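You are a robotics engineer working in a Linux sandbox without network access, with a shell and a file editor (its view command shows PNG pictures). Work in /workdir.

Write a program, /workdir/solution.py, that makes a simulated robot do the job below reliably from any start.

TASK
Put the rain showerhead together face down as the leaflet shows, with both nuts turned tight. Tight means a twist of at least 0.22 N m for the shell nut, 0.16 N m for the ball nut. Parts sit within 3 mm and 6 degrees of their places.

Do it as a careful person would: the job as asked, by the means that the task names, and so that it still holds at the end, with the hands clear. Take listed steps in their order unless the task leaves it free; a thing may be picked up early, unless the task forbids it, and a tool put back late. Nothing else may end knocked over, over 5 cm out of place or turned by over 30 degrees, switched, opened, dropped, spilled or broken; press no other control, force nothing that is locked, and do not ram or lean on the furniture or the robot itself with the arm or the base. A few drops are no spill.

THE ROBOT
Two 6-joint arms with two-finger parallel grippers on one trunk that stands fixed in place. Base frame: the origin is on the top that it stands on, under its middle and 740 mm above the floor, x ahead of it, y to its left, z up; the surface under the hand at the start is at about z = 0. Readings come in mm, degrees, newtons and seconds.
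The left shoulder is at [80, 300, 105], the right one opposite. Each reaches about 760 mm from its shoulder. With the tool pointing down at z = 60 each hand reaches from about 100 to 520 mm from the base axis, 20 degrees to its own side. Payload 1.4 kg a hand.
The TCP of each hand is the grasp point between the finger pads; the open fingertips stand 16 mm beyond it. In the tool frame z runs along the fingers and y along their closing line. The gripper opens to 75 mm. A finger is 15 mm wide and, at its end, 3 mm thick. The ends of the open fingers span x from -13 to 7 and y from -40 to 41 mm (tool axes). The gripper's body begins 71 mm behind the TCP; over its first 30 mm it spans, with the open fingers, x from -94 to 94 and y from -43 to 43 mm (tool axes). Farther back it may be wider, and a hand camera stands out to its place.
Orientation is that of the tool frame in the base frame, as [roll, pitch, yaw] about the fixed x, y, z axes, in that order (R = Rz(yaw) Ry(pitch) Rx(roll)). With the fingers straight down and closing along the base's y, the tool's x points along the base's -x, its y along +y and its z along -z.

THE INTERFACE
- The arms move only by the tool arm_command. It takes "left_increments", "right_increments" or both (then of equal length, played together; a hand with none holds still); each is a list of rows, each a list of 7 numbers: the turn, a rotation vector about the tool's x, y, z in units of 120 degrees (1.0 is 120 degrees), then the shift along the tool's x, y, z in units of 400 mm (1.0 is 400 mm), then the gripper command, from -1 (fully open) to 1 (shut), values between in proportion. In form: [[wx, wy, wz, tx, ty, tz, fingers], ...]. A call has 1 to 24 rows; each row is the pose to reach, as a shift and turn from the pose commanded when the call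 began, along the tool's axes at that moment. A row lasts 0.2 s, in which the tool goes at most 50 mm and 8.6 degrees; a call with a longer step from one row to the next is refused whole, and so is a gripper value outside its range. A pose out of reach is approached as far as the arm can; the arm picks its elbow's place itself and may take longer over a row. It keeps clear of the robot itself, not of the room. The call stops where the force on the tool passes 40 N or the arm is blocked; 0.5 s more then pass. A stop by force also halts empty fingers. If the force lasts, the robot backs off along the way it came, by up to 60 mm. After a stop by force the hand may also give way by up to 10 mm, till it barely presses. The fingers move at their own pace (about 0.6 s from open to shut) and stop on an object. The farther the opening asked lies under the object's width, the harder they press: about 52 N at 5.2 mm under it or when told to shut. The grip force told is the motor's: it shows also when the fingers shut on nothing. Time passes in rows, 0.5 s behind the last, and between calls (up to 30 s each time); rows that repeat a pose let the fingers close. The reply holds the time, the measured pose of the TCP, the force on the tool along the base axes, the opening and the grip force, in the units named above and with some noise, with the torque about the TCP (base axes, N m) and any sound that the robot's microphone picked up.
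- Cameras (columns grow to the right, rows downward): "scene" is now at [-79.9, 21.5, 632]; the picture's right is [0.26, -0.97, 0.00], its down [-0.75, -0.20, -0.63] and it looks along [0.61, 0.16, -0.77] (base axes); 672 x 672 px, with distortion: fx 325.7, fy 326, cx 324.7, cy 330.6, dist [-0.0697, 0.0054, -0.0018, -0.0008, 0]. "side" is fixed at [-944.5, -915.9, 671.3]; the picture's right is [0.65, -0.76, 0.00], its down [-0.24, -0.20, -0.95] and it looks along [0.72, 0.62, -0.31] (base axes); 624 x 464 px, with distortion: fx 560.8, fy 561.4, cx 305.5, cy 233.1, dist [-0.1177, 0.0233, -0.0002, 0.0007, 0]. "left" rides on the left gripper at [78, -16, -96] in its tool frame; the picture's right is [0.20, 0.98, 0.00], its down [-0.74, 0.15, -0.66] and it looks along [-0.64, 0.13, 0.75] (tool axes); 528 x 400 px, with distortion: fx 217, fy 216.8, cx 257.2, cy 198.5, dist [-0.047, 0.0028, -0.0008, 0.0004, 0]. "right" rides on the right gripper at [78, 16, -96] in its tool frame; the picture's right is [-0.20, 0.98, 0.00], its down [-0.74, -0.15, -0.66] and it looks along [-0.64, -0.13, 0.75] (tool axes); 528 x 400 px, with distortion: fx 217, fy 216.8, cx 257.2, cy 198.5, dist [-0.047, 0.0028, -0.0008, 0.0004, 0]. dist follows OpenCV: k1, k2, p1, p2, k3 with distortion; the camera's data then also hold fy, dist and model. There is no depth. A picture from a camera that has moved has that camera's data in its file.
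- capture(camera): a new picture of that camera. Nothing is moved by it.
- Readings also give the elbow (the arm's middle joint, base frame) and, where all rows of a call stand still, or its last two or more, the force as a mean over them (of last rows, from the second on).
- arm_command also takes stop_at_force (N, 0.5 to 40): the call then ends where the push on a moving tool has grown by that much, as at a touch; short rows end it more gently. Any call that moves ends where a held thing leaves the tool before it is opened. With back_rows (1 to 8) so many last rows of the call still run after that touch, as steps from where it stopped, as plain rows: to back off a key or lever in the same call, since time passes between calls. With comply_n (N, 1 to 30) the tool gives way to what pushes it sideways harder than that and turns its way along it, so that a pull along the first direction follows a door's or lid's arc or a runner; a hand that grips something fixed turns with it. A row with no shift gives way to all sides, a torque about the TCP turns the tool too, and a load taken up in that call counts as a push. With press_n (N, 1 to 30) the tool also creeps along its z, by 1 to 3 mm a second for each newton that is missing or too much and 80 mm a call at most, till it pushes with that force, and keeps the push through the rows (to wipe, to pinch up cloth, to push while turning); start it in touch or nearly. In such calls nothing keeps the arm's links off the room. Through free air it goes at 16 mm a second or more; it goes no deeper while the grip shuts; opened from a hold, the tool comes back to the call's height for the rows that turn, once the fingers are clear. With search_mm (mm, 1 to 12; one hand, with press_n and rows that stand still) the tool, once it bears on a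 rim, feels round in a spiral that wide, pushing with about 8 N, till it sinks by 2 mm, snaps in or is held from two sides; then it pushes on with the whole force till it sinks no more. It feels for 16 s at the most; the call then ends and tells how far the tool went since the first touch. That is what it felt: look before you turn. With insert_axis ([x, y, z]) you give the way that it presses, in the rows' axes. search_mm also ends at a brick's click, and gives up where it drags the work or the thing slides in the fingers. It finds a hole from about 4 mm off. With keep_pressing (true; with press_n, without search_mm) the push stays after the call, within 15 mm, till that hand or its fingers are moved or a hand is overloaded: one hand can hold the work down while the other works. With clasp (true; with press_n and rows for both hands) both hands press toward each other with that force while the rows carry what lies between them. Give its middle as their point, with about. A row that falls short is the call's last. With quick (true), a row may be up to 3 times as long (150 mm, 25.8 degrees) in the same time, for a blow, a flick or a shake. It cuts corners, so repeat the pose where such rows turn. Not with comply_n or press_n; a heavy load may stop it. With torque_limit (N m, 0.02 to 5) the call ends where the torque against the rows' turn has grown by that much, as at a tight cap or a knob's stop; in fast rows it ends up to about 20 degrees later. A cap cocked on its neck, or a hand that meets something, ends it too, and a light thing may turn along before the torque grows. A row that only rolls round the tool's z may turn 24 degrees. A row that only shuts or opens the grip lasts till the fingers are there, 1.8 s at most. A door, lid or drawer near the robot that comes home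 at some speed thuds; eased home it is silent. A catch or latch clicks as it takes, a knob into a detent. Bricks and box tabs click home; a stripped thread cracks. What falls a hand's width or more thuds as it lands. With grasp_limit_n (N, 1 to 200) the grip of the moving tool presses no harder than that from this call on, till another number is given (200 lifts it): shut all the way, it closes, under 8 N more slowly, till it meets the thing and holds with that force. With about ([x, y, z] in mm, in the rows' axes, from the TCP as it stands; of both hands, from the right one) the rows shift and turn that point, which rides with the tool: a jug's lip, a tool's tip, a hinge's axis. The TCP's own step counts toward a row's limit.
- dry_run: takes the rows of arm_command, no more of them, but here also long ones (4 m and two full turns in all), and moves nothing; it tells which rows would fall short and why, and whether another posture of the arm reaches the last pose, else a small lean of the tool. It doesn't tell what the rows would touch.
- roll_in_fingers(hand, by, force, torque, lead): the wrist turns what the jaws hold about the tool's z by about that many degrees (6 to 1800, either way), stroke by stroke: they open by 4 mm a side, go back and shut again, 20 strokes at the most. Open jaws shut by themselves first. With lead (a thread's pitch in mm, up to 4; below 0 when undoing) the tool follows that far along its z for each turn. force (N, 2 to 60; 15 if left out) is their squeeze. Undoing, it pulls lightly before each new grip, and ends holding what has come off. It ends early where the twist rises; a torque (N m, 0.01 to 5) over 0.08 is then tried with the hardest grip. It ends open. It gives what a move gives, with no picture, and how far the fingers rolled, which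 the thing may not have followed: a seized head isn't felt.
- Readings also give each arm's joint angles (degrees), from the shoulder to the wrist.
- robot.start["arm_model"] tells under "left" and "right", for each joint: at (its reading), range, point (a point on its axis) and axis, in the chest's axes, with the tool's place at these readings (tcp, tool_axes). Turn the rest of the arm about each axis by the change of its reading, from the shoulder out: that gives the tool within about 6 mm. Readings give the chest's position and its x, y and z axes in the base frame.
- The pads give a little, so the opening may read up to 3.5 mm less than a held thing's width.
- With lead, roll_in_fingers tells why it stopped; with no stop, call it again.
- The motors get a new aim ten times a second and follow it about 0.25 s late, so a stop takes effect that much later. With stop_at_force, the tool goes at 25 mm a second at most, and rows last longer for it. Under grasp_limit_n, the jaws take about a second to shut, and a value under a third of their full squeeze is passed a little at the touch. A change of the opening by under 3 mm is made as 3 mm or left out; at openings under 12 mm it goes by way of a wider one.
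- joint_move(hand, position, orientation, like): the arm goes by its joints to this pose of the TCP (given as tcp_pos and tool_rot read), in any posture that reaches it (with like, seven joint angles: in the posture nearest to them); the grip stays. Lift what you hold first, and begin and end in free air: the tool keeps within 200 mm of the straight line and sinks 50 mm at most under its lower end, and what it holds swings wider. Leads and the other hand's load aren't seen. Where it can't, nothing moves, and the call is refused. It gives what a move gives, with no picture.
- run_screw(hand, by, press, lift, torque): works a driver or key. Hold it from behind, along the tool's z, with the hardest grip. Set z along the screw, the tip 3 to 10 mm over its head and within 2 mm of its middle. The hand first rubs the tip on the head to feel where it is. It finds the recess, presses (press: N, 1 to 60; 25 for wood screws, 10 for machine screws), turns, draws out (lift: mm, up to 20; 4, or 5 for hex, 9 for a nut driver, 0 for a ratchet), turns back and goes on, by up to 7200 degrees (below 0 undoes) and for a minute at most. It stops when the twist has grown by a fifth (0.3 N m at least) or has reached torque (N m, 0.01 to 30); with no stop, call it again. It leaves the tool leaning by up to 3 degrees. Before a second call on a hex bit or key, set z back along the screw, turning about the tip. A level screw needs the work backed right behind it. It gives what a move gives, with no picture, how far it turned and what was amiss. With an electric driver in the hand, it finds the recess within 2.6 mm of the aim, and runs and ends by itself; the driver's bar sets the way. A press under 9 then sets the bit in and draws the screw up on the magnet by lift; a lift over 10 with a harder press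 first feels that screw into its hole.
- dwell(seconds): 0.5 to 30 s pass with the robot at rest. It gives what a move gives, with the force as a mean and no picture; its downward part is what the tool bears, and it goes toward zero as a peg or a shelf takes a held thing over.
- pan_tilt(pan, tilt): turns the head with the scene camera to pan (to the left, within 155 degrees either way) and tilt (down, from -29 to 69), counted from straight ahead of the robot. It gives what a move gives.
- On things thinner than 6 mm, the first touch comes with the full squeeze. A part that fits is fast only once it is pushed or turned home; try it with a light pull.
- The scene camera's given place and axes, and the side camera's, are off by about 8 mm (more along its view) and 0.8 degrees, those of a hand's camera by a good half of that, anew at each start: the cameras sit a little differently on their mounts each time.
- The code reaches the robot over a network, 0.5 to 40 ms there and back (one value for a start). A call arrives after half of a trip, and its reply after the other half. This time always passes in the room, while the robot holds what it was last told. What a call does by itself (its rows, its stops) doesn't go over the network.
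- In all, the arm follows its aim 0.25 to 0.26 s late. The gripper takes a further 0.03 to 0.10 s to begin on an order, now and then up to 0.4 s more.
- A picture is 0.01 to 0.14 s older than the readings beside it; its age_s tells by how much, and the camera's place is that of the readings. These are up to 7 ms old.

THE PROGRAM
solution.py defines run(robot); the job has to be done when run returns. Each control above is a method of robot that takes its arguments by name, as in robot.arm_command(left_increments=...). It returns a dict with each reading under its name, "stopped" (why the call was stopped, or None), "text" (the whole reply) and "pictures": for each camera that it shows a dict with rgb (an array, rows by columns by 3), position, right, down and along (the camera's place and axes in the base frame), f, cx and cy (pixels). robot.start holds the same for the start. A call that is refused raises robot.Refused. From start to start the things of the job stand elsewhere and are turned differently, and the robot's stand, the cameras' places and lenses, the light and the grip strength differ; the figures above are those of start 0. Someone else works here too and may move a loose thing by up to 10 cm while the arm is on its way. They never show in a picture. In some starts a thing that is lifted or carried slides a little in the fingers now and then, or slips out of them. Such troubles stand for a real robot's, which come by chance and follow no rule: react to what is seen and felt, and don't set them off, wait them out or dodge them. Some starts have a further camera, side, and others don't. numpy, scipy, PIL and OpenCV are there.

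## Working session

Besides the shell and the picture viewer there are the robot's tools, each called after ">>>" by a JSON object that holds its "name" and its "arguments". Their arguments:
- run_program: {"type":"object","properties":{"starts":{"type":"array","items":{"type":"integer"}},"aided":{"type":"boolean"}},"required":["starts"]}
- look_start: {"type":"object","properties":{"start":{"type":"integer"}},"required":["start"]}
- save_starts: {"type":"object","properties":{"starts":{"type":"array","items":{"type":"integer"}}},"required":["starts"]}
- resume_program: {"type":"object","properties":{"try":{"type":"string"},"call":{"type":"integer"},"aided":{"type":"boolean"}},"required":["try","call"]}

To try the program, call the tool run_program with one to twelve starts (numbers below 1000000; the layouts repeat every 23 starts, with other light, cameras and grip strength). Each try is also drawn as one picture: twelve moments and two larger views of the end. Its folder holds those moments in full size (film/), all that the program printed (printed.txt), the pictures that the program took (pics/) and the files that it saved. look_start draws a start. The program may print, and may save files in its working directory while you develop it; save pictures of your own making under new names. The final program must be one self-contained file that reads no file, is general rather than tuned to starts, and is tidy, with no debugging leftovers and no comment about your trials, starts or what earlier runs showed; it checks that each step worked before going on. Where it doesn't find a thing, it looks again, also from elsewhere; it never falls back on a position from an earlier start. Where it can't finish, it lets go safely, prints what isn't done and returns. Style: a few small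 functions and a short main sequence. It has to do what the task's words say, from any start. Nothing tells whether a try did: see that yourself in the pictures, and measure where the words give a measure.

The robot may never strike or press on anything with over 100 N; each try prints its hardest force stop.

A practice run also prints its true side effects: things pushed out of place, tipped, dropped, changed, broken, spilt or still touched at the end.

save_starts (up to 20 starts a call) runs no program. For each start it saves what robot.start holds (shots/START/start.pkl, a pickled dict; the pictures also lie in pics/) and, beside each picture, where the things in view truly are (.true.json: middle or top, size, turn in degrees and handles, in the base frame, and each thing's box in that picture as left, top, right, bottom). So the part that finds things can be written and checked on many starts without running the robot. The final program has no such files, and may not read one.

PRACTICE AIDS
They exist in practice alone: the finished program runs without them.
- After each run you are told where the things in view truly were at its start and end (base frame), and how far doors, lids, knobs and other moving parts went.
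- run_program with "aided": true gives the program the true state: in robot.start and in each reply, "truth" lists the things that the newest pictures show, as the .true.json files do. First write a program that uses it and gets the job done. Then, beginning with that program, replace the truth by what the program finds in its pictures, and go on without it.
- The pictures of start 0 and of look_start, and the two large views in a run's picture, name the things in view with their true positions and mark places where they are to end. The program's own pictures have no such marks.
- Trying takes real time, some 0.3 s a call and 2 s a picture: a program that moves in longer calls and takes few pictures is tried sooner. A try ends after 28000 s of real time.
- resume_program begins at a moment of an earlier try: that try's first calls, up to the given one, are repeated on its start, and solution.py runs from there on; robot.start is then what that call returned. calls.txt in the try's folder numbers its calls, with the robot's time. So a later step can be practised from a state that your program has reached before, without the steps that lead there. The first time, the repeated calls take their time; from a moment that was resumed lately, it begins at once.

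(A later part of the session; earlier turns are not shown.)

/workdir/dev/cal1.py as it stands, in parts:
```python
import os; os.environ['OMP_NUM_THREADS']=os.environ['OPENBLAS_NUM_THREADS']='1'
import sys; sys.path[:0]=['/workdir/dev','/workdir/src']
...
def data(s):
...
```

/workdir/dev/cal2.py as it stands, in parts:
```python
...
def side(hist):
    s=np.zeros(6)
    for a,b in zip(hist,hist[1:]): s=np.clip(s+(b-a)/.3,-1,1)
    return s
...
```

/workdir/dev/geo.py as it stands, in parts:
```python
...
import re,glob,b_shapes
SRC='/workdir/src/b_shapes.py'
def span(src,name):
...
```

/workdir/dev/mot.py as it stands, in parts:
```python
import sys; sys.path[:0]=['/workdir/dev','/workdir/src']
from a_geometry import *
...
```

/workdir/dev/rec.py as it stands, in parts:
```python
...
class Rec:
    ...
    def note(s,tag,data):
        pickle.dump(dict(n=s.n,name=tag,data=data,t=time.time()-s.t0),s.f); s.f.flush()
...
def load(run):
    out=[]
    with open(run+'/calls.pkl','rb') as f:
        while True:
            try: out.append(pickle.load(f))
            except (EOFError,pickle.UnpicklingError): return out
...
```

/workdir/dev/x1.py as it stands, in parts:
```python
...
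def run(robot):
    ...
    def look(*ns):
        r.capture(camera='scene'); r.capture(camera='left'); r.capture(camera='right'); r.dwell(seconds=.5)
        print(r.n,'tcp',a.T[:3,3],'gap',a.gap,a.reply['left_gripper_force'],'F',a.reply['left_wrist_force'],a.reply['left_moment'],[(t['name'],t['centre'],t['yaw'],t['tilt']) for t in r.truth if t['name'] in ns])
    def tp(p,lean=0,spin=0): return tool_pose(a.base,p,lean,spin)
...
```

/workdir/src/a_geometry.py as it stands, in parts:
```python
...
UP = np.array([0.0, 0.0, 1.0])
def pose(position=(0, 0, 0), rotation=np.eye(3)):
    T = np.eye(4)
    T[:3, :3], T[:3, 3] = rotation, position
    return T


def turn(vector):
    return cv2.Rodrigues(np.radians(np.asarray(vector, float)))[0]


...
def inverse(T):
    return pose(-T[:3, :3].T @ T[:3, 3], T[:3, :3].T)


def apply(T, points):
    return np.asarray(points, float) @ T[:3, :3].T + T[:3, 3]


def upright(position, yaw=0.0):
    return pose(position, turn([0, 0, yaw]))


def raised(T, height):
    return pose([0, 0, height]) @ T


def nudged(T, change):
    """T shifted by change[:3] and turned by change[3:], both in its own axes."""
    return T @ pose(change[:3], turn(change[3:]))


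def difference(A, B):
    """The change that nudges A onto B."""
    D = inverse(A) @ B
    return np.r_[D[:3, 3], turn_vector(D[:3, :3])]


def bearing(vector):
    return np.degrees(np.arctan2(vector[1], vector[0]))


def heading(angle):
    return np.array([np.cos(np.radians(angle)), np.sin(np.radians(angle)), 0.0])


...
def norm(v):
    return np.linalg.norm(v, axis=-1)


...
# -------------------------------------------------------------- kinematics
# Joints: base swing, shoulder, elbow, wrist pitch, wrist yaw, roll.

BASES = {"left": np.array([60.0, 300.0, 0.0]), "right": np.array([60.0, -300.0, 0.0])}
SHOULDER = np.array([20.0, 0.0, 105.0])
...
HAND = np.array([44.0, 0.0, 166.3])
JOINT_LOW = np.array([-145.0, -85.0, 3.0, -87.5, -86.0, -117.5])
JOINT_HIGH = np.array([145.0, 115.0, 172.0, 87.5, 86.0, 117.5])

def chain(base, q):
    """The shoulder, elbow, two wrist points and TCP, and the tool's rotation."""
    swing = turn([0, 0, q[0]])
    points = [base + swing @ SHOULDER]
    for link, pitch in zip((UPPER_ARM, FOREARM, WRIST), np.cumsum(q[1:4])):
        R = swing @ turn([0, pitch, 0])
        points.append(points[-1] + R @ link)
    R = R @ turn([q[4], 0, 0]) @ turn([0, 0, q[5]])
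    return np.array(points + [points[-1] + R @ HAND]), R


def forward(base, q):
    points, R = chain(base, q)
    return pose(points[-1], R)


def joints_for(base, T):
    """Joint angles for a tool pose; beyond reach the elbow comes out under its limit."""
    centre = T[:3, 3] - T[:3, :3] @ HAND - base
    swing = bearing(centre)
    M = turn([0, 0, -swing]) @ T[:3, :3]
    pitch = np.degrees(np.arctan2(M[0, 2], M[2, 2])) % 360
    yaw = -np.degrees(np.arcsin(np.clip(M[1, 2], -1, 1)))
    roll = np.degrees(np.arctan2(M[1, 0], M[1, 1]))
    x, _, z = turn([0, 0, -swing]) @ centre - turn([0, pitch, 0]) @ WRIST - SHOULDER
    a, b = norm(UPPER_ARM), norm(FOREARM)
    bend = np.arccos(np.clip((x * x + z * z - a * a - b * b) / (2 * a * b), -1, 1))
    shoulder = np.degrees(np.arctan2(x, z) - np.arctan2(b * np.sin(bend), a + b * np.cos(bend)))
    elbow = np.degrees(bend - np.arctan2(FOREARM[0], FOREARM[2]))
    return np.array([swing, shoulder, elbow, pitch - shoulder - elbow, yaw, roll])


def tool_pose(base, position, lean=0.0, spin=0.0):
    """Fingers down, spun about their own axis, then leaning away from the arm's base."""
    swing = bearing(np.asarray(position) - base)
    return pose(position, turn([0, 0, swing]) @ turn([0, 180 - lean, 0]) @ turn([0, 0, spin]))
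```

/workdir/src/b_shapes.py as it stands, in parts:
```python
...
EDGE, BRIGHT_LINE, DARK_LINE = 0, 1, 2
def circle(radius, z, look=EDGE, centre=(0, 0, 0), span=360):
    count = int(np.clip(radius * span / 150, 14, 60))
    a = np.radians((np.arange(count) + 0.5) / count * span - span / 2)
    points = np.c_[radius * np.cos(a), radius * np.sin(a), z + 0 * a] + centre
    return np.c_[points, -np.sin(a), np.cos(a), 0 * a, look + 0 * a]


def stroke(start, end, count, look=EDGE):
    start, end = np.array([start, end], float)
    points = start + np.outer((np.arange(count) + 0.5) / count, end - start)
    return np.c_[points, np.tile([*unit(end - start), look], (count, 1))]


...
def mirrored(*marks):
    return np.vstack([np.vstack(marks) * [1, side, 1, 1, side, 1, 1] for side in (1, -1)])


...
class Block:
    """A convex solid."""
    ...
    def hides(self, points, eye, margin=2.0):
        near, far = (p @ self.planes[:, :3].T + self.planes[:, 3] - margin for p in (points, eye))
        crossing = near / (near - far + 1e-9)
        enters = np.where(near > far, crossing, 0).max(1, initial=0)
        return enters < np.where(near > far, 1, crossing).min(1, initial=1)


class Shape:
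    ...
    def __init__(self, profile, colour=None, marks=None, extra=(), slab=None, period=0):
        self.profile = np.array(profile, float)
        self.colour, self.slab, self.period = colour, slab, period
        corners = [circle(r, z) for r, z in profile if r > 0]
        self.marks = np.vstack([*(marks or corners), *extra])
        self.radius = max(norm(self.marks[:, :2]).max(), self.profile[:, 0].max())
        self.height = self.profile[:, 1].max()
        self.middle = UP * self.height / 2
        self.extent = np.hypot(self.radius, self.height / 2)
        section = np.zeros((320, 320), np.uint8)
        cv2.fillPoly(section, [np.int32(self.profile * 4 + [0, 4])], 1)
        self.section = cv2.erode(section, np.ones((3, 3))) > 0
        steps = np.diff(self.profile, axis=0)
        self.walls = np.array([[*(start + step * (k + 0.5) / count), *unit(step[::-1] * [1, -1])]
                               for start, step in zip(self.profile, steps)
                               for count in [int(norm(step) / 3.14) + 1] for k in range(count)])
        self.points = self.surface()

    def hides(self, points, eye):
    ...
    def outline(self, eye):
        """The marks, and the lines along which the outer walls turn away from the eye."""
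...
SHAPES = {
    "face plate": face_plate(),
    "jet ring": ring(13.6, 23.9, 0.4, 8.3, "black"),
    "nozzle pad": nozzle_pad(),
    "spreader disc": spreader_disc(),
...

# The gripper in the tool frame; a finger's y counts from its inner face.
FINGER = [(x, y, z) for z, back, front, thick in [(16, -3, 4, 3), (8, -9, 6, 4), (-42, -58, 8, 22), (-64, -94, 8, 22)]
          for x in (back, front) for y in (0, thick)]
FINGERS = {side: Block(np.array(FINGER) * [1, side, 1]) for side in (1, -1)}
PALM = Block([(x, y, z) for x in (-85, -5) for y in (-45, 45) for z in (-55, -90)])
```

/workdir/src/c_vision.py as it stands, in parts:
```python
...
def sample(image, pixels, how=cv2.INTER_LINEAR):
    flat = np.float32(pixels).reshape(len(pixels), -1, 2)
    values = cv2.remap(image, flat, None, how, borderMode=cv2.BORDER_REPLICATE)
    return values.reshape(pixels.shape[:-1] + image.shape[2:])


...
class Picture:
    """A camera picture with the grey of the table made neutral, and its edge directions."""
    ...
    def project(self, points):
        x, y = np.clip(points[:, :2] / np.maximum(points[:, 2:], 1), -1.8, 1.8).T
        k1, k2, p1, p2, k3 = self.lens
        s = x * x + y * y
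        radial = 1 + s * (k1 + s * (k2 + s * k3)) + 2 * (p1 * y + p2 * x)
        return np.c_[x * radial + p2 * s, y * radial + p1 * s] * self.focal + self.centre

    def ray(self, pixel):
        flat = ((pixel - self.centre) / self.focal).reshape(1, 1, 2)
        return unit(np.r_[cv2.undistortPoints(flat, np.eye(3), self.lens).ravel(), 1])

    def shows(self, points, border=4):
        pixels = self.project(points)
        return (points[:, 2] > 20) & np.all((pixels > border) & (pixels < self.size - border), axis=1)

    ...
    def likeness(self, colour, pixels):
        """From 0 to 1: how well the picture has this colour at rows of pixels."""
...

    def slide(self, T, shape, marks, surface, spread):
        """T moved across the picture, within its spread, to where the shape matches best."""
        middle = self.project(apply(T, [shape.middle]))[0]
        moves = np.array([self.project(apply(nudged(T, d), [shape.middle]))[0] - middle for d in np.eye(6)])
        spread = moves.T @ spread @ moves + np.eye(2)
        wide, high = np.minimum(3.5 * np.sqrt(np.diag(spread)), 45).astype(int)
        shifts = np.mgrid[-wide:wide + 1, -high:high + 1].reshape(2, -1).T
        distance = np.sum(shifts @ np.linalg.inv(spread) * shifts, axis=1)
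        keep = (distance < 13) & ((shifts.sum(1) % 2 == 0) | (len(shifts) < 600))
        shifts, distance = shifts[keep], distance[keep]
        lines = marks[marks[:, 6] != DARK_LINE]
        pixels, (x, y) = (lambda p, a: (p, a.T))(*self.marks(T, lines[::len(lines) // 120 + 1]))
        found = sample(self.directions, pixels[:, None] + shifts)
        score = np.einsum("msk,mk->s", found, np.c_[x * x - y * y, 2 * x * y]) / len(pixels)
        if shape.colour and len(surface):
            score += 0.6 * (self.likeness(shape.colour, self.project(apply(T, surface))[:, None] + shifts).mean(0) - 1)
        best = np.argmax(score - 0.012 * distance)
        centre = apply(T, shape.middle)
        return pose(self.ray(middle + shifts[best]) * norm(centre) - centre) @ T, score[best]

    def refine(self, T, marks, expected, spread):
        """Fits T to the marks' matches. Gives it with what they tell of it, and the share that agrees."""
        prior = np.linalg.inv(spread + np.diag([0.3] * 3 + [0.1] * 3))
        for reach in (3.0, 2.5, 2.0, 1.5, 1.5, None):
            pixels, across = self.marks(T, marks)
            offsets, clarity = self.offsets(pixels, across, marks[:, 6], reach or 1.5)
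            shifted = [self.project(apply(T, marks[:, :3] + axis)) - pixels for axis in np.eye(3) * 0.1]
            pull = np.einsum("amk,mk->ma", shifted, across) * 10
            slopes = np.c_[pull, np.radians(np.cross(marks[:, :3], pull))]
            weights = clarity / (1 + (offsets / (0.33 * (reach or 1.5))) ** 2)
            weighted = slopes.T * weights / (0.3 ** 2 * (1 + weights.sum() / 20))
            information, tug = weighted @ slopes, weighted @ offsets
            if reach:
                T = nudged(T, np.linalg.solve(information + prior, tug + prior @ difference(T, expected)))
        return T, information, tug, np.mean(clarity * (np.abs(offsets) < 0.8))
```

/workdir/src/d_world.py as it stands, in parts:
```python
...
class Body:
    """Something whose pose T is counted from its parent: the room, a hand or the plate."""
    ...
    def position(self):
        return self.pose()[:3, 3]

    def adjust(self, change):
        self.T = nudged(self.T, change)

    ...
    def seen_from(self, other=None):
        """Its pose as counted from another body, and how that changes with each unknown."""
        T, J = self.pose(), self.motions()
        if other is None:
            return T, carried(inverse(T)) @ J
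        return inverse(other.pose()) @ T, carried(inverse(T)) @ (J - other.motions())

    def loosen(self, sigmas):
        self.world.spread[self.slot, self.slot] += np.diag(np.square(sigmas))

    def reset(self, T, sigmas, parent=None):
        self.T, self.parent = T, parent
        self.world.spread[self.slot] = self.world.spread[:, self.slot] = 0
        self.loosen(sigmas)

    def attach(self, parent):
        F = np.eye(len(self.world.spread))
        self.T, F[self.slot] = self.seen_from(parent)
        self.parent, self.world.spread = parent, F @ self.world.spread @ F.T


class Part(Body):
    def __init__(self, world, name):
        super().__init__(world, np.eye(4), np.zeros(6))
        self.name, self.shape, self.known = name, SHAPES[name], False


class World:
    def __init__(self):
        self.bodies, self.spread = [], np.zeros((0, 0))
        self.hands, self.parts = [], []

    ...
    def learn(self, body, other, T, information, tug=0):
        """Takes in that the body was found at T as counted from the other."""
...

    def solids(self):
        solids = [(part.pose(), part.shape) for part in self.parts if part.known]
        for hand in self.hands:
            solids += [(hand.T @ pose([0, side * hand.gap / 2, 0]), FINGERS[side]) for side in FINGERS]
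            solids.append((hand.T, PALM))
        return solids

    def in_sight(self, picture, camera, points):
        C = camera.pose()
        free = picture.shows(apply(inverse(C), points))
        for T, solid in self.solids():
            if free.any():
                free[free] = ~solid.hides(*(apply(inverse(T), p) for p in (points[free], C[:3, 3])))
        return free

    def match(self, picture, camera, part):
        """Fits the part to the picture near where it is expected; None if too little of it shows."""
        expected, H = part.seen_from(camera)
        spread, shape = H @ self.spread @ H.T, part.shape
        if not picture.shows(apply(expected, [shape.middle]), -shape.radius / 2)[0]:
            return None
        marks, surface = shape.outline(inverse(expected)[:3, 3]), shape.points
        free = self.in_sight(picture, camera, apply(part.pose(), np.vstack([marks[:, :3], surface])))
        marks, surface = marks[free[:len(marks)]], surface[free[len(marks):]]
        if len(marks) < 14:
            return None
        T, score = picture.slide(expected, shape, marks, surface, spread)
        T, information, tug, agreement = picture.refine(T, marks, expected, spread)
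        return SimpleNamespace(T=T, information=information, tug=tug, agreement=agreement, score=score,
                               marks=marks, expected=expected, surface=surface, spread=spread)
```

View /workdir/m1.png

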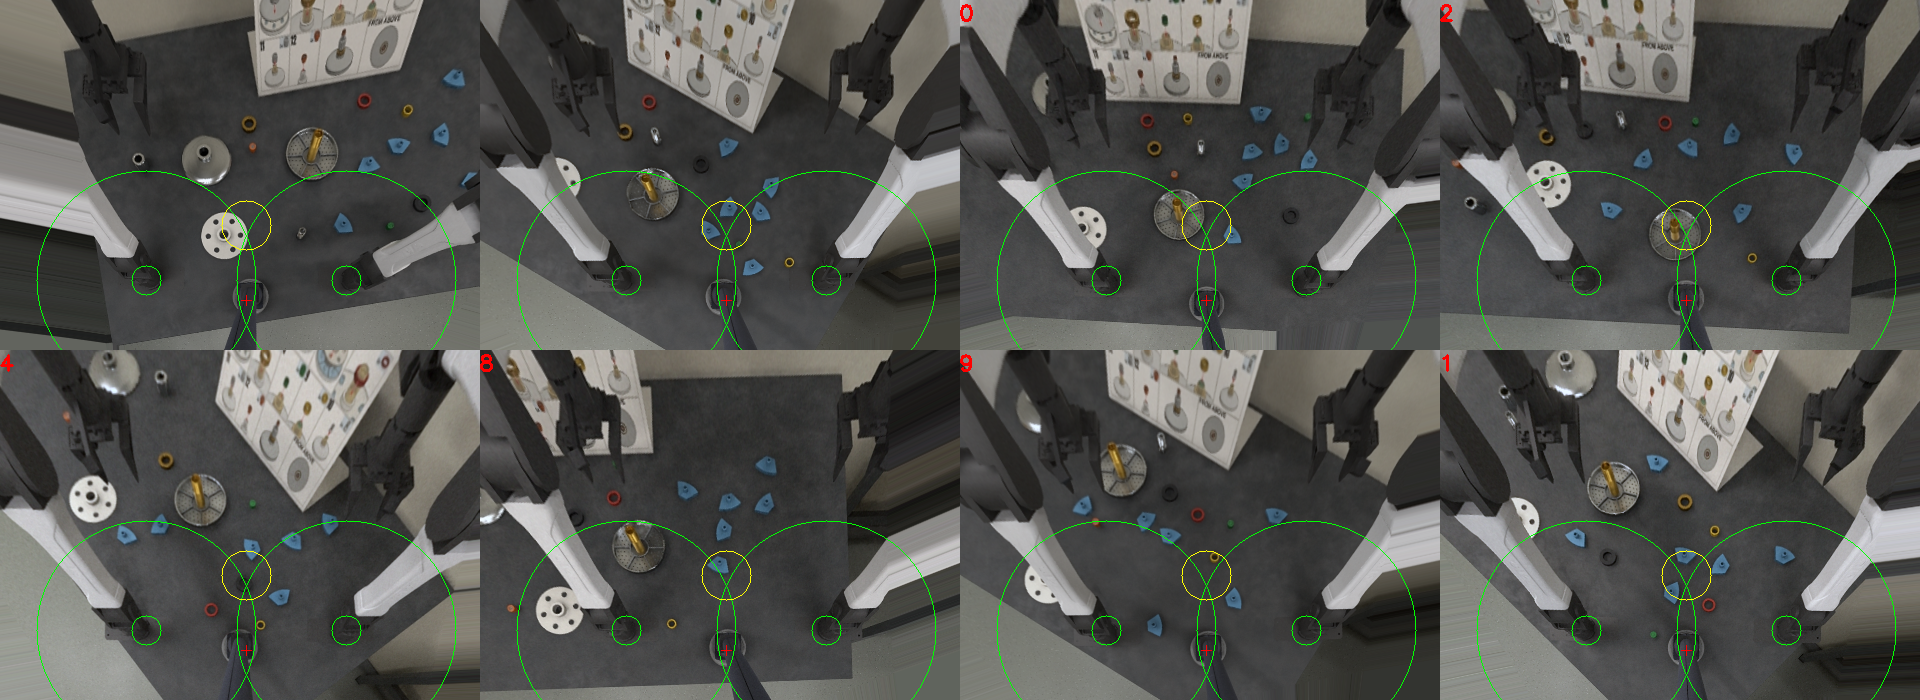

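```bash
cd /workdir; python - <<'E'
s=open('src/b_shapes.py').read()
s=s[:s.index("# The gripper in the tool")]+'''# The gripper in the tool frame; a finger's y counts from its inner face.
FINGER = np.array([(x, y, z) for z, back, front, thick in
                   [(16, -5, 6, 3), (6, -16, 6, 4), (-42, -55, 7, 20), (-64, -94, 7, 22)]
                   for x in (back, front) for y in (0, thick)])
FINGERS = {side: Block(FINGER * [1, side, 1]) for side in (1, -1)}
FINGER_EDGES = np.vstack([stroke((5.7, 3.5, 12.3), (6.1, 7.6, -12), 10), stroke((6.1, 7.6, -12), (6.4, 14.9, -30), 8),
                          stroke((-16.5, 0.6, 6), (-33.6, 0.6, -20), 10), stroke((5.7, 1.3, 15.6), (5.7, 2.3, 15.6), 3)])
PALM = Block([(x, y, z) for x in (-85, -5) for y in (-45, 45) for z in (-55, -90)])
TIP = np.array([0.0, 0.0, 16.0])


def gripper_balls(gap):
    """Balls (x, y, z, radius) that cover the fingers, the palm, the wrist and the camera."""
    finger = [(0, 2, 11, 5), (-4, 3, 0, 9), (-3, 5, -16, 10), (-20, 5, -16, 10), (-6, 9, -35, 14),
              (-32, 9, -35, 14), (-6, 10, -55, 15), (-32, 10, -55, 15), (-58, 10, -55, 15), (-82, 10, -66, 15)]
    fingers = [(x, side * (y + gap / 2), z, r) for x, y, z, r in finger for side in (1, -1)]
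    return np.array(fingers + [(-44, 0, -100, 45), (-44, 0, -160, 45), (15, 0, -120, 15), (45, 0, -115, 18),
                               (87, 15, -106, 22), (87, -15, -106, 22)])
'''
open('src/b_shapes.py','w').write(s)
s=open('src/a_geometry.py').read()
s=s.replace("def chain(base, q):","def chain(q):").replace("[base + swing @ SHOULDER]","[swing @ SHOULDER]").replace("def forward(base, q):\n    points, R = chain(base, q)","def forward(q):\n    points, R = chain(q)").replace("def joints_for(base, T):","def joints_for(T):").replace("@ HAND - base","@ HAND")
s=s[:s.index("def tool_pose")]+'''def spare_travel(q):
    return min((q - JOINT_LOW).min(), (JOINT_HIGH - q).min())


def gravity_torques(q):
    """About what the arm's weight puts on each joint, in N m."""
    points, R = chain(np.r_[0, q[1:]])
    centres = np.vstack([(points[:3] + points[1:4]) / 2, points[3] + R @ [10, 0, 70]])
    weights = np.array([0.0128, 0.0098, 0.0059, 0.0088])
    x, y = (centres[3] - points[3])[:2] * weights[3]
    pitching = [weights[k:] @ (centres[k:, 0] - points[k, 0]) for k in range(3)]
    return np.array([0, *pitching, -y * np.cos(np.radians(q[1:4].sum())), R[:, 2] @ [-y, x, 0]])


def pointing(position, facing, lean=0.0):
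    """A tool pose with the fingers down, leaning forward along the bearing that its camera faces."""
    return pose(position, turn([0, 0, facing]) @ turn([0, 180 - lean, 0]))
'''
s=s.replace("# Joints: base swing, shoulder, elbow, wrist pitch, wrist yaw, roll.","# Joints: swing, shoulder, elbow, wrist pitch, wrist yaw, roll. Poses count from the arm's foot.")
open('src/a_geometry.py','w').write(s)
s=open('src/d_world.py').read()
s=s[:s.index("    def solids(self):")]+'''    def solids(self):
        solids = [(part.pose(), part.shape) for part in self.parts if part.known]
        for arm in self.arms:
            solids += [(arm.pose() @ pose([0, side * arm.gap / 2, 0]), FINGERS[side]) for side in FINGERS]
            solids.append((arm.pose(), PALM))
        return solids

    def in_sight(self, picture, camera, points):
        C = camera.pose()
        free = picture.shows(apply(inverse(C), points))
        for T, solid in self.solids():
            if free.any():
                free[free] = ~solid.hides(*(apply(inverse(T), p) for p in (points[free], C[:3, 3])))
        return free

    def match(self, picture, camera, part, guesses=((0,) * 6,)):
        """Fits the part to the picture near where it is expected; None if too little of it shows."""
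        expected, H = part.seen_from(camera)
        spread, shape, tries = H @ self.spread @ H.T, part.shape, []
        if not picture.shows(apply(expected, [shape.middle]), -shape.radius / 2)[0]:
            return None
        for T in [nudged(expected, guess) for guess in guesses]:
            marks = shape.outline(inverse(T)[:3, 3])
            free = self.in_sight(picture, camera, apply(camera.pose() @ T, np.vstack([marks[:, :3], shape.points])))
            marks, surface = marks[free[:len(marks)]], shape.points[free[len(marks):]]
            if len(marks) >= 20:
                tries.append((*picture.slide(T, marks, spread, shape.colour, surface), marks, surface))
        if not tries:
            return None
        T, score, marks, surface = max(tries, key=lambda each: each[1])
        found = picture.refine(T, marks, expected, spread)
        found.score = score
        found.colour = 1.0
        if shape.colour and len(surface):
            found.colour = picture.likeness(shape.colour, picture.project(apply(found.T, surface))[None]).mean()
        return found

    def observe(self, picture, camera, parts):
        """Learns from each of the parts that the picture shows where expected, and gives those."""
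        seen = []
        for part in parts:
            found = self.match(picture, camera, part)
            if found and found.agreement > 0.42 and found.colour > 0.5 and found.surprise < 25:
                self.learn(part, camera, found.T, found.information, found.tug)
                seen.append(part)
        return seen
'''
s=s.replace("self.hands, self.parts","self.arms, self.parts")
s=s.replace('''class Part(Body):''','''    def assume(self, other, T, sigmas):
        """Takes in that the body is at T from the other, within sigmas along and about its own axes."""
        self.world.learn(self, other, T, np.diag(np.asarray(sigmas, float) ** -2))


class Part(Body):''').replace("F.T\n\n\n    def assume","F.T\n\n    def assume")
open('src/d_world.py','w').write(s)
s=open('src/c_vision.py').read()
a=s.index("    def slide"); b=s.index("    def refine")
s=s[:a]+'''    def slide(self, T, marks, spread, colour=None, surface=()):
        """T moved across the picture, within its spread, to where the marks match best; and their score."""
        middle = marks[:, :3].mean(0, keepdims=True)
        centre = apply(T, middle)
        pixel = self.project(centre)[0]
        moves = np.array([self.project(apply(nudged(T, d), middle))[0] - pixel for d in np.eye(6)])
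        spread = moves.T @ spread @ moves + np.eye(2)
        wide, high = np.minimum(3.5 * np.sqrt(np.diag(spread)), 45).astype(int)
        shifts = np.mgrid[-wide:wide + 1, -high:high + 1].reshape(2, -1).T
        distance = np.sum(shifts @ np.linalg.inv(spread) * shifts, axis=1)
        keep = (distance < 13) & ((shifts.sum(1) % 2 == 0) | (len(shifts) < 600))
        shifts, distance = shifts[keep], distance[keep]
        lines = marks[marks[:, 6] != DARK_LINE]
        pixels, across = self.marks(T, lines[::len(lines) // 120 + 1] if len(lines) else marks)
        x, y = across.T
        found = sample(self.directions, pixels[:, None] + shifts)
        score = np.einsum("msk,mk->s", found, np.c_[x * x - y * y, 2 * x * y]) / len(pixels)
        if colour and len(surface):
            score += 0.6 * (self.likeness(colour, self.project(apply(T, surface))[:, None] + shifts).mean(0) - 1)
        best = np.argmax(score - 0.012 * distance)
        return pose(self.ray(pixel + shifts[best]) * norm(centre) - centre[0]) @ T, score[best]

'''+s[b:]
s=s.replace("""        return T, information, tug, np.mean(clarity * (np.abs(offsets) < 0.8))
""","""        change = difference(expected, T)
        return SimpleNamespace(T=T, information=information, tug=tug, marks=marks, surprise=change @ prior @ change,
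                               agreement=np.mean(clarity * (np.abs(offsets) < 0.8)))
""")
open('src/c_vision.py','w').write(s)
E
cat > src/e_arm.py <<'E'
from d_world import *

# -------------------------------------------------------------------- arms

FRICTION = np.array([0.4, 0.95, 0.9, 0.65, 0.55, 0.55])   # how far a joint trails its aim
OFFSET = np.array([0.7, 0.7, 1.0, 3.5, 2.0, 4.0])         # how far its zero may be out
SAG = np.array([0, 0.04, 0.04, 0.35, 0.7, 0.3])           # how far it gives for each N m
BACKLASH = np.array([0.11, 0.04, 0, 0.05, 0.09, 0.09])
WANDER = np.array([0.08, 0.06, 0.06, 0.1, 0.1, 0.1])      # what these leave unexplained
FIXTURES = [(0, 0, 30, 700), (0, 0, 55, 60)] + [(x, y, 55, 140) for x, y, _ in BASES.values()]


class Trouble(Exception):
    """A step did not work out."""


def camera_pose(data):
    U, _, V = np.linalg.svd(np.array([data["right"], data["down"], data["along"]], float).T)
    return pose(data["position"], U @ V)


def eased(start, end):
    """A path between two sets of joint angles that starts and ends gently."""
    distance = norm(forward(end)[:3, 3] - forward(start)[:3, 3])
    count = int(max(distance / 40, np.abs(end - start).max() / 9, norm(difference(forward(start), forward(end))[3:]) / 10)) + 2
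    return [start + (end - start) * (1 - np.cos(np.pi * (k + 1) / count)) / 2 for k in range(count)]


class Arm(Body):
    """An arm; as a body it is the tool frame, where it truly is."""

    def __init__(self, world, robot, hand):
        self.robot, self.hand, self.base = robot, hand, BASES[hand]
        self.inward = -np.sign(self.base[1])
        foot = Body(world, pose(self.base, turn([0.15, -0.9, 0])), [12, 8, 5, 0.3, 0.4, 0.1])
        super().__init__(world, np.eye(4), np.r_[OFFSET, SAG / 2 + 0.02, [0.04] * 6, WANDER], foot)
        self.errors = np.array([np.zeros(6), SAG, -BACKLASH, np.zeros(6)])
        self.lead = np.array([-FRICTION, FRICTION])
        self.q = self.aim = self.angles(robot.start)
        self.side, self.fingers, self.load = np.zeros(6), -1.0, None
        self.read(robot.start)
        mount = inverse(pose(self.base) @ forward(self.q)) @ camera_pose(robot.start["pictures"][hand])
        self.camera = Body(world, mount, [3.5, 3.5, 7, 0.35, 0.35, 0.35], self)
        world.arms.append(self)

    def angles(self, reply):
        R = Rotation.from_euler("xyz", reply[self.hand + "_tool_rot"], degrees=True).as_matrix()
        return joints_for(pose(reply[self.hand + "_tcp_pos"] - self.base, R))

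    def read(self, reply):
        q = self.angles(reply)
        kept = 0.95 * np.exp(-np.abs(q - self.q) / 15)
        scale = np.ones(len(self.world.spread))
        scale[self.slot][-6:] = kept
        self.world.spread *= np.outer(scale, scale)
        self.errors[3] *= kept
        self.loosen(np.r_[np.zeros(18), WANDER * np.sqrt(1 - kept ** 2)])
        self.side, self.q, self.gap = self.causes(q)[2], q, reply[self.hand + "_finger_gap"]
        self.adjust(np.zeros(24))

    def causes(self, q):
        return np.array([np.ones(6), gravity_torques(q), np.clip(self.side + (q - self.q) / 0.2, -1, 1), np.ones(6)])

    def true_angles(self, q):
        return q + np.sum(self.errors * self.causes(q), axis=0)

    def adjust(self, change):
        self.errors += change.reshape(4, 6)
        self.T = forward(self.true_angles(self.q))

    def freedom(self):
        q = self.true_angles(self.q)
        J = np.array([difference(self.T, forward(q + step)) for step in np.eye(6) * 0.01]).T * 100
        return np.hstack([J * cause for cause in self.causes(self.q)])

    def pose_at(self, q):
        return self.parent.T @ forward(self.true_angles(q))

    def joints_to(self, T):
        wanted = joints_for(inverse(self.parent.T) @ T)
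        q = wanted - (self.true_angles(self.q) - self.q)
        return q + wanted - self.true_angles(q)

    def look(self, *parts):
        """Takes a picture and learns from the parts; gives those that were found."""
        self.picture = Picture(self.robot.capture(camera=self.hand)["pictures"][self.hand])
        return self.world.observe(self.picture, self.camera, parts)

    def room(self, T, gap=None, ignore=()):
        """The least distance from the hand at T, and what it holds, to anything else."""
        balls = gripper_balls(self.gap if gap is None else gap)
        if self.load:
            rim = apply(self.load.T, circle(self.load.shape.radius * 0.9, 0)[:, :3])
            balls = np.vstack([balls, np.c_[rim, np.zeros(len(rim))]])
        centres, radii = apply(T, balls[:, :3]), balls[:, 3]
        posts = list(FIXTURES)
        for part in self.world.parts:
            if part.known and part not in ignore and not part.hangs_from(self):
                x, y, z = part.position()
                posts += [(x, y, radius, z + height) for radius, height in part.shape.tiers]
        posts = np.array(posts)
        beside, above = norm(centres[:, None, :2] - posts[:, :2]) - posts[:, 2], centres[:, 2:] - posts[:, 3]
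        gaps = [np.maximum(beside, above).min(1) - radii, centres[:, 2] - radii + 25 * (balls[:, 2] > -40)]
        for other in self.world.arms:
            if other is not self and other not in ignore:
                theirs = gripper_balls(other.gap)
                gaps.append((norm(centres[:, None] - apply(other.pose(), theirs[:, :3])) - theirs[:, 3]).min(1) - radii)
        return np.min(gaps)

    def call(self, control, **arguments):
        reply = getattr(self.robot, control)(**arguments)
        for arm in self.world.arms:
            arm.read(reply)
        return reply

    def set_aim(self, aim):
        """Aims at joint angles outright, whatever the arm was aiming at before."""
        T = pose(self.base) @ forward(aim)
        angles = Rotation.from_matrix(T[:3, :3]).as_euler("xyz", degrees=True)
        self.call("joint_move", hand=self.hand, position=T[:3, 3].tolist(), orientation=angles.tolist())
        self.aim = aim

    def play(self, aims, **options):
        aims = np.clip(aims, JOINT_LOW, JOINT_HIGH)
        for chunk in np.array_split(aims, (len(aims) + 23) // 24):
            steps = np.array([difference(forward(self.aim), forward(q)) for q in chunk])
            rows = np.c_[steps[:, 3:] / 120, steps[:, :3] / 400, np.full(len(steps), self.fingers)]
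            reply = self.call("arm_command", **{self.hand + "_increments": rows.tolist()}, **options)
            self.aim = self.q if reply["stopped"] else chunk[-1]
            if reply["stopped"]:
                raise Trouble(f"the {self.hand} arm stopped: {reply['stopped']}")

    def led(self, q, sides):
        """The aim that takes the joints to q when they come from these sides."""
        return q + self.lead.mean(0) + sides * (self.lead[1] - self.lead[0]) / 2

    def follow(self, path, free=True):
        """Goes through joint angles, leading each joint by its friction; in free air that is learnt anew."""
        path = np.vstack([self.q, path])
        steps = np.diff(path, axis=0)
        sides = np.sign(steps) * (np.ptp(path, axis=0) > 0.25)
        aims = [self.led(path[0], 0.6 * sides[0]), *self.led(path[1:], sides)]
        self.play(aims + aims[-1:], quick=True)
        if free:
            for j in np.flatnonzero((self.q - path[-min(len(path), 5)]) * sides[-1] > 0.3):
                self.lead[int(sides[-1, j] > 0), j] += 0.35 * np.clip(path[-1, j] - self.q[j], -0.6, 0.6)

    def straight(self, T, pace=12.0, free=True):
        start = self.pose()
        change = difference(start, T)
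        count = int(max(norm(change[:3]) / pace, norm(change[3:]) / 6)) + 2
        self.follow([self.joints_to(nudged(start, change * (k + 1) / count)) for k in range(count)], free)

    def lifted(self, q, height):
        """Joint angles with the TCP at least that high: straight above, or else by leaning back."""
        T = forward(q)
        rise = height - T[2, 3]
        if rise < 5:
            return q
        above = joints_for(raised(T, rise))
        if spare_travel(above) > 3 and above[2] > 25:
            return above
        return self.lifted(q - [0, 4, 0, 1, 0, 0], height)

    def travel(self, T):
        """Goes to T over whatever is in the way."""
        goal = self.joints_to(T)
        needed = min(18, self.room(self.pose()) - 2, self.room(T) - 2)
        for height in (0, 75, 110, 145, 180, 215):
            stops = [self.q, self.lifted(self.q, height), self.lifted(goal, height), goal]
            legs = [(a, b) for a, b in zip(stops, stops[1:]) if a is not b]
            if all(self.room(self.pose_at(q)) >= needed for a, b in legs
                   for q in np.linspace(a, b, 2 * len(eased(a, b)))):
                break
        self.follow([q for a, b in legs for q in eased(a, b)])

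    def wrist_correction(self, T, point):
        """The turns of shoulder, wrist pitch and wrist yaw that take a point of the tool to where T has it."""
        here = apply(self.pose(), point)
        q = self.true_angles(self.q)
        J = np.array([apply(self.parent.T @ forward(q + 0.1 * np.eye(6)[j]), point) - here for j in (1, 3, 4)]).T * 10
        turns = np.linalg.solve(J, apply(T, point) - here)
        return turns, turns * norm(J.T)

    def poise(self, T, point, height, tolerance):
        """Waits that high over T, so that the shoulder alone brings the point down on its place.

        A joint can't creep: for a small correction it backs away and comes again."""
        for attempt in range(8):
            turns, misses = self.wrist_correction(T, point)
            goal = self.joints_to(T) - [0, height * turns[0] / misses[0], 0, 0, 0, 0]
            askew = np.abs(difference(self.pose(), self.pose_at(goal))[3:]).max()
            if askew > 1.5 or abs(misses[0] - height) > 0.6 * height or norm(misses[1:]) > 5:
                self.straight(self.pose_at(goal))
                continue
            change = np.r_[0, 0, 0, turns[1:] * (np.abs(misses[1:]) > tolerance), 0]
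            if not change.any():
                break
            back = [self.q - 0.6 * np.sign(change) * (np.abs(change) < 0.5)]
            self.follow([(self.q + back[0]) / 2, back[0], (back[0] + self.q + change) / 2, self.q + change])

    def dip(self, T, point, beyond=0.0):
        """Lowers the shoulder till the point is as low as T has it, or beyond; gives the height left."""
        turns, misses = self.wrist_correction(T, point)
        change = np.r_[0, turns[0] * (1 + beyond / misses[0]), 0, 0, 0, 0]
        self.follow([self.q + change * share for share in (0.4, 0.75, 1)], free=not beyond)
        return (apply(self.pose(), point) - apply(T, point))[2]

    def open(self, gap=75.0):
        self.fingers = 1 - min(gap, 75) / 37.5
        self.play([self.aim] * 2)

    def shut(self, force):
        self.fingers = 1.0
        self.play([self.aim] * 3, grasp_limit_n=force)
E
python - <<'E'
s=open('/workdir/src/d_world.py').read()
s=s.replace('''    def adjust(self, change):''','''    def hangs_from(self, other):
        return self.parent is other or bool(self.parent and self.parent.hangs_from(other))

    def adjust(self, change):''')
open('/workdir/src/d_world.py','w').write(s)
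s=open('/workdir/src/b_shapes.py').read()
s=s.replace('''        self.middle = UP''','''        self.tiers = [(self.radius, min(self.height, 13)), *[(r, z) for r, z in profile if z > 13]]
        self.middle = UP''')
open('/workdir/src/b_shapes.py','w').write(s)
E
```

```text
(no output)
```

```bash
cd /workdir; cat > src/g_handling.py <<'E'
from e_arm import *

# ---------------------------------------------------------------- handling

WORK_SPOT = np.array([230.0, 0.0, 0.0])
LOOSE = 1e3

# Where each part is held: its width there, the height of the fingertips, and the force.
GRIPS = {
    "face plate": (26, 50, 45), "jet ring": (48, 3, 15), "nozzle pad": (12.3, 10, 15),
    "spreader disc": (39.7, 5.5, 30), "stem seal": (38, 1.5, 12), "back shell": (42, 25, 40),
    "shell nut": (42, 2.5, 30), "flow limiter": (18, 6, 15), "ball seat": (25.8, 2, 15),
    "ball joint": (20.6, 23, 25), "ball nut": (35, 8, 30), "inlet strainer": (19, 9.5, 15),
}


def other_arm(arm):
    return next(each for each in arm.world.arms if each is not arm)


def nearer_arm(world, position):
    return min(world.arms, key=lambda arm: norm(position - arm.base))


def rest(arm):
    facing = -5 * arm.inward
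    T = pointing(arm.base + heading(facing) * 190 + UP * 140, facing, 10)
    if norm(T[:3, 3] - arm.position()) > 20:
        arm.travel(T)


def watch(arm, target, distance=150):
    """Points an idle hand's camera at the target from the side."""
    facing = 80 * arm.inward
    T = pointing(target * [1, 1, 0] - heading(facing) * distance + UP * (0.6 * target[2] + 65), facing, 38)
    if norm(T[:3, 3] - arm.position()) > 15:
        arm.travel(T)


def calibrate_mount(arm):
    """Finds how the camera sits on the hand from the outline of the fingers, held up against the room."""
    facing = 15 * arm.inward
    arm.follow(eased(arm.q, joints_for(pointing(heading(facing) * 230 + UP * 330, facing, 65))))
    for depths in (np.arange(-18, 19, 3), [0]):
        arm.look()
        expected, H = arm.seen_from(arm.camera)
        spread = H @ arm.world.spread @ H.T
        marks = mirrored(FINGER_EDGES + np.eye(7)[1] * arm.gap / 2)
        tries = [arm.picture.slide(raised(expected, depth), marks, spread) for depth in depths]
        found = arm.picture.refine(max(tries, key=lambda each: each[1])[0], marks, expected, spread)
        if found.agreement > 0.6:
            arm.world.learn(arm, arm.camera, found.T, found.information, found.tug)


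def awkwardness(arm, T, gap=None, ignore=()):
    """How near the pose is to the joints' ends or to other things; over 100 it won't do."""
    q = arm.joints_to(T)
    spare = min(spare_travel(q), (q[2] - 17) / 3)
    if spare < 1:
        return 1000 - spare
    room = arm.room(T, gap, ignore)
    return 3 * max(8 - spare, 0) + 3 * max(10 - room, 0) + 100 * (room < 0) + abs(q[5]) / 10 + abs(q[4]) / 5


def grasp_pose(part, facing, lean):
    """The tool pose that holds an upright part, and the point of the tool that lies on its axis."""
    pinch = TIP + [lean / 12, 0, 0]
    height = GRIPS[part.name][1] + (5.7 - pinch[0]) * np.sin(np.radians(lean))
    return pointing(part.position() + UP * height, facing, lean) @ pose(-pinch), pinch


def choose_grasp(arm, part, leans, later=lambda held: 0):
    """The facing and lean that suit best, here and where the part goes later, with what they cost."""
    gap, options = GRIPS[part.name][0] + 20, []
    for lean in leans:
        for twist in range(-105, 106, 15):
            facing = bearing(part.position() - arm.base) + twist
            T = grasp_pose(part, facing, lean)[0]
            cost = awkwardness(arm, T, gap, [part]) + abs(lean - leans[0]) / 2
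            options.append((cost + (later(inverse(T) @ part.pose()) if cost < 100 else 1000), facing, lean))
    return min(options)


def neighbours(part, count=4):
    others = [each for each in part.world.parts if each.known and each.parent is None and each is not part]
    return sorted(others, key=lambda each: norm(each.position() - part.position()))[:count]


def pick(arm, part, facing, lean):
    width, _, force = GRIPS[part.name]
    arm.fingers = -1.0
    T = grasp_pose(part, facing, lean)[0]
    arm.travel(arm.pose_at(arm.lifted(arm.joints_to(T), part.position()[2] + part.shape.height + 45)))
    if part not in arm.look(part, *neighbours(part)):
        raise Trouble(f"the {part.name} is not where it was")
    T, pinch = grasp_pose(part, facing, lean)
    arm.fingers = 1 - (width + 20) / 37.5
    arm.poise(T, pinch, 6, 3)
    if not arm.look(part):
        raise Trouble(f"the {part.name} is not between the fingers")
    T, pinch = grasp_pose(part, facing, lean)
    arm.poise(T, pinch, 6, 0.9)
    if arm.dip(T, pinch) > 1.3:
        arm.dip(T, pinch)
    arm.shut(force)
    if not -4 < arm.gap - width < 1.5:
        raise Trouble(f"the fingers did not close on the {part.name}")
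    part.attach(arm)
    arm.load = part
    part.T = part.T @ upright((0, 0, 0), -bearing(inverse(part.T)[:3, 1]) * 0)
    part.loosen([1, 1, 0.5, 1.5, 1.5, 2])
    arm.follow(eased(arm.q, arm.lifted(arm.q, arm.T[2, 3] + 35)))
    if not arm.look(part):
        raise Trouble(f"the {part.name} is not in the hand")


def let_go(arm, parent=None):
    part, arm.load = arm.load, None
    part.attach(parent)
    arm.open(GRIPS[part.name][0] + 14)
    part.loosen([1, 1, 1, 1.5, 1.5, 2])


def set_down(arm, position, facing):
    """Sets what the hand holds on the table."""
    part = arm.load
    turned = facing - bearing(-inverse(part.T)[:3, 0])
    T = upright(position, turned) @ inverse(part.T)
    arm.travel(raised(T, 30))
    arm.poise(T, part.T[:3, 3], 6, 5)
    arm.dip(T, part.T[:3, 3], beyond=2)
    let_go(arm)
    lies_flat(part)
    arm.follow(eased(arm.q, arm.lifted(arm.q, part.shape.height + 45)))
    if not arm.look(part):
        raise Trouble(f"the {part.name} did not stay where it was put")


def lies_flat(part):
    part.assume(None, upright(part.position() * [1, 1, 0], bearing(part.T[:3, 0])), [LOOSE, LOOSE, 0.1, 0.05, 0.05, LOOSE])


def best_turn(arm, held, places, turns):
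    """The cost and the turn on the plate at which a part, held like this, is best brought to these places."""
    plate = arm.world.plate
    ignore = [each for each in arm.world.parts if each.hangs_from(plate) or each.parent is None] + arm.world.arms
    return min((max(awkwardness(arm, plate.pose() @ upright((0, 0, 0), turned) @ pose(place) @ inverse(held), 30, ignore)
                    for place in places), turned) for turned in turns)


def insert(arm, turned, mouth, depth, tolerance=0.3):
    """Brings the held part to the mouth of its place and that deep into it."""
    part, plate, helper = arm.load, arm.world.plate, other_arm(arm)
    fitted = [each for each in arm.world.parts if each.parent is plate]

    def target():
        return plate.pose() @ upright((0, 0, 0), turned) @ pose(mouth) @ inverse(part.T), part.T[:3, 3]

    for attempt in range(6):
        arm.poise(*target(), 4, 3)
        for each in (arm, helper):
            each.look(plate, part, *fitted)
        arm.poise(*target(), 4, tolerance)
        if arm.dip(*target(), beyond=depth + 2) < -min(depth - 1, 3):
            return
        plate.loosen([0.5, 0.5, 0, 0, 0, 0.5])
        part.loosen([0.3, 0.3, 0.3, 1, 1, 1])
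    raise Trouble(f"the {part.name} would not go in")
E
cat > dev/h.py <<'E'
"dev harness: tracing, truth comparison, checkpoints"
import os; os.environ['OMP_NUM_THREADS']=os.environ['OPENBLAS_NUM_THREADS']='1'
import sys,pickle,time,glob,traceback,types,numpy as np,cv2
sys.path[:0]=['/workdir/dev']
from rec import Rec
cv2.setNumThreads(1)
np.set_printoptions(precision=1,suppress=True,linewidth=200)
def source():
    import re
    return '\n'.join(re.sub(r'^from [a-z]_\w+ import \*\n','',open(f).read(),flags=re.M) for f in sorted(glob.glob('/workdir/src/?_*.py')))
def module(text=None):
    S=types.ModuleType('S'); sys.modules['S']=S; text=text or source(); f=os.path.abspath('S.py') if 'runs' in os.getcwd() else '/tmp/S.py'
    open(f,'w').write(text); exec(compile(text,f,'exec'),S.__dict__); return S
G=types.SimpleNamespace(depth=0,r=None,f=None,clock=0,truth={})
def say(*a):
    print(f'{G.r.n:4d}{G.clock:5.0f} '+' '*G.depth+' '.join(map(short,a)),file=G.f,flush=True)
def short(a):
    if isinstance(a,np.ndarray): return str(a[:3,3] if a.shape==(4,4) else a if a.size<10 else '..')
    if isinstance(a,float): return f'{a:.2f}'
    if isinstance(a,(tuple,list)): return '('+','.join(map(short,a[:5]))+')'
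    if hasattr(a,'hand'): return a.hand[0].upper()
    if hasattr(a,'name') and isinstance(a.name,str): return a.name.replace(' ','_')
    return str(a) if isinstance(a,(str,int,bool,type(None),np.bool_,np.integer)) else '.'
def trace(owner,name,before=False,extra=None):
    fn=getattr(owner,name,None)
    if fn is None: return
    def w(*a,**k):
        if before: say('>'+name,*a,*k.values())
        G.depth+=1; n=G.r.n
        try: r=fn(*a,**k)
        except Exception as e:
            G.depth-=1
            if not getattr(e,'told',0): say('!'+name,repr(e)); e.told=1
            raise
        G.depth-=1
        if not before or r is not None or extra: say(name,*([] if before else [*a,*k.values()]),'=',r,f'[{G.r.n-n}]',*(extra(*a,**k) if extra else []))
        return r
    setattr(owner,name,w)
def true(part):
    T=[t for t in G.r.truth or [] if t['name']==part.name]
    if not T: return None
    c=part.pose()[:3]@np.r_[part.shape.middle,1]; return min(T,key=lambda t:np.linalg.norm(c-t['centre']))
def cmp(part):
    t=true(part); c=part.pose()[:3]@np.r_[part.shape.middle,1]; tilt=np.degrees(np.arccos(min(1,part.pose()[2,2])))
    return f"{part.name}: est {c} tilt {tilt:.1f}"+(f" true {np.array(t['centre']).astype(int)} y{t['yaw']:.0f} t{t['tilt']}" if t else '')
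def hook(S,robot):
    r=G.r=Rec(robot); G.f=open('trace.txt','w'); G.S=S
    call=S.Arm.call
    def c(s,control,**k):
        G.reply=rep=call(s,control,**k); G.clock=rep['clock']
        for l in rep['text'].split('\n'):
            if not l.startswith(('left_','right_','clock','chest','head','left joints','right joints')): say('TEXT',l)
        return rep
    S.Arm.call=c
    match=S.World.match; G.ms=[]
    def m(s,pic,cam,part,*a,**k):
        f=match(s,pic,cam,part,*a,**k)
        if f: G.ms.append((part,f))
        return f
    S.World.match=m
    observe=S.World.observe
    def o(s,pic,cam,parts,*a,**k):
        G.ms=[]; seen=observe(s,pic,cam,parts,*a,**k)
        if parts: say('look',cam.parent if hasattr(cam.parent,'hand') else 'S',*[f"{'' if p in seen else '#'}{p.name.split()[0][:2]}{p.name.split()[1][:4]}:{f.agreement:.2f}/{f.surprise:.0f}"+(f'/c{f.colour:.1f}' if f.colour<.8 else '') for p,f in G.ms])
        r.note('seen',[(p.name,p in seen,f.T,f.marks.astype(np.float32),f.agreement) for p,f in G.ms]); return seen
    S.World.observe=o
    trace(S.Arm,'poise',extra=lambda s,T,p,*a,**k:[s.wrist_correction(T,p)[1]])
    trace(S.Arm,'dip',extra=lambda s,T,p,*a,**k:[s.wrist_correction(T,p)[1],np.array(G.reply[s.hand+'_wrist_force']),cmp(s.load) if s.load else ''])
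    trace(S.Arm,'shut',extra=lambda s,f:[s.gap,G.reply[s.hand+'_gripper_force']])
    trace(S.Arm,'travel',extra=lambda s,T:[s.position()-T[:3,3]])
    for n in 'pick set_down insert calibrate_mount fit screw relocate fetch survey search drag verify press recover'.split(): trace(S,n,True)
    for n in 'choose_grasp'.split(): trace(S,n)
    return r
def checkpoint(world,tag=''):
    class P(pickle.Pickler):
        def persistent_id(s,o): return 'robot' if o is G.r else 'none' if isinstance(o,G.S.Picture) else ('shape',[k for k,v in G.S.SHAPES.items() if v is o][0]) if isinstance(o,G.S.Shape) else None
    P(open(f'ck_{G.r.n}.pkl','wb')).dump(world); say('CHECKPOINT',G.r.n,tag)
def restore(f):
    class U(pickle.Unpickler):
        def persistent_load(s,i): return G.r if i=='robot' else None if i=='none' else sys.modules['S'].SHAPES[i[1]]
    if G.r: G.r.n=int(f.split('_')[-1][:-4])
    return U(open(f,'rb')).load()
def aided_world(S,r):
    w=S.World(); arms=[S.Arm(w,r,h) for h in S.BASES]; T=list(r.truth)
    def more():
        for t in r.truth:
            if not any(u['name']==t['name'] and (t['name']!='nozzle pad' or S.norm(np.subtract(u['centre'],t['centre']))<40) for u in T): T.append(t)
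    for a in arms: a.set_aim(a.q-[0,4,0,0,0,0]); S.calibrate_mount(a); more()
    for a in arms: S.rest(a); a.look(); more()
    for t in T:
        p=S.Part(w,t['name']); p.known=True; w.parts.append(p); p.reset(S.upright(np.array(t['centre'])*[1,1,0],t['yaw']),[1,1,.1,.05,.05,2])
        if t['name']=='face plate': w.plate=p
    for a in arms:
        for az,tw,lean,rad in ((40,-40,5,230),(25,50,20,260),(-15,20,0,230),(10,-50,20,280)):
            a.travel(S.pointing(a.base+S.heading(az*a.inward)*rad+S.UP*140,(az+tw)*a.inward,lean))
            a.look(*sorted([p for p in w.parts if S.norm(p.position()-a.camera.position())<480],key=lambda p:(p.shape.colour in(None,'black'),S.norm(p.position()-a.camera.position()))))
        S.rest(a); say(a,a.errors[0],a.parent.T[:3,3]-a.base)
    return w
E
cat > dev/x3.py <<'E'
from h import *
S=module(); globals().update({k:v for k,v in vars(S).items() if k[0]!='_' and k!='run'})
def fit(w,part,mouth,depth,seat,turns):
    arm=nearer_arm(w,part.position()); S.rest(other_arm(arm)); plate=w.plate; mouth=np.array(mouth,float); seat=np.array(seat,float)
    places=[mouth+UP*20,seat]
    cost,facing,lean=S.choose_grasp(arm,part,(0,15,25) if 'nut' in part.name else (15,0,25,35,45),lambda held:S.best_turn(arm,held,places,turns)[0])
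    S.pick(arm,part,facing,lean); say(cmp(part),'held',part.T[:3,3])
    c,turned=S.best_turn(arm,part.T,places,turns)
    at=lambda p:plate.pose()@upright((0,0,0),turned)@pose(p)@inverse(part.T)
    arm.travel(at(mouth+UP*20)); S.watch(other_arm(arm),plate.position()+mouth*UP,190 if part.name=='nozzle pad' else 150)
    arm.look(plate,part)
    S.insert(arm,turned,mouth,depth); say(cmp(plate))
    if mouth[2]-seat[2]>12:
        arm.straight(at(seat+UP*8),free=False); say(cmp(part)); other_arm(arm).look(plate,part)
    arm.dip(at(seat),part.T[:3,3],beyond=6); other_arm(arm).look(plate,part)
    S.let_go(arm,plate); part.loosen([0,0,2,0,0,0]); say(cmp(part))
    arm.straight(raised(arm.pose(),30)); arm.look(plate,part); other_arm(arm).look(plate,part); say('DONE',cmp(part),part.T[:3,3],cmp(plate))
    arm.straight(raised(arm.pose(),max(1,110-arm.position()[2])),25)
    checkpoint(w,part.name); return turned
def run(robot):
    r=hook(S,robot); w=aided_world(S,r); checkpoint(w); plate=w.plate
    P=lambda n:[p for p in w.parts if p.name==n]
    arm=nearer_arm(w,plate.position()); c,f,l=S.choose_grasp(arm,plate,(15,25,35)); S.pick(arm,plate,f,l); S.set_down(arm,WORK_SPOT,bearing(WORK_SPOT-arm.base)); say(cmp(plate)); checkpoint(w)
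    R=range(0,360,15)
    fit(w,P('jet ring')[0],(0,0,76),8,(0,0,3),R)
    free=list(range(0,360,60))
    for p in P('nozzle pad'): free.remove(fit(w,p,(48,0,13),10,(48,0,3),free))
    fit(w,P('spreader disc')[0],(0,0,75),8,(0,0,11),range(0,360,60))
    fit(w,P('stem seal')[0],(0,0,76),8,(0,0,25),R)
    fit(w,P('back shell')[0],(0,0,56),8,(0,0,13),R)
    fit(w,P('shell nut')[0],(0,0,76),8,(0,0,55),R)
E
cat > solution.py <<'E'
import sys; sys.path.insert(0,'/workdir/dev')
from x3 import run
E
python -c "
import sys; sys.path.insert(0,'dev'); import x3"
```

```text
(no output)
```

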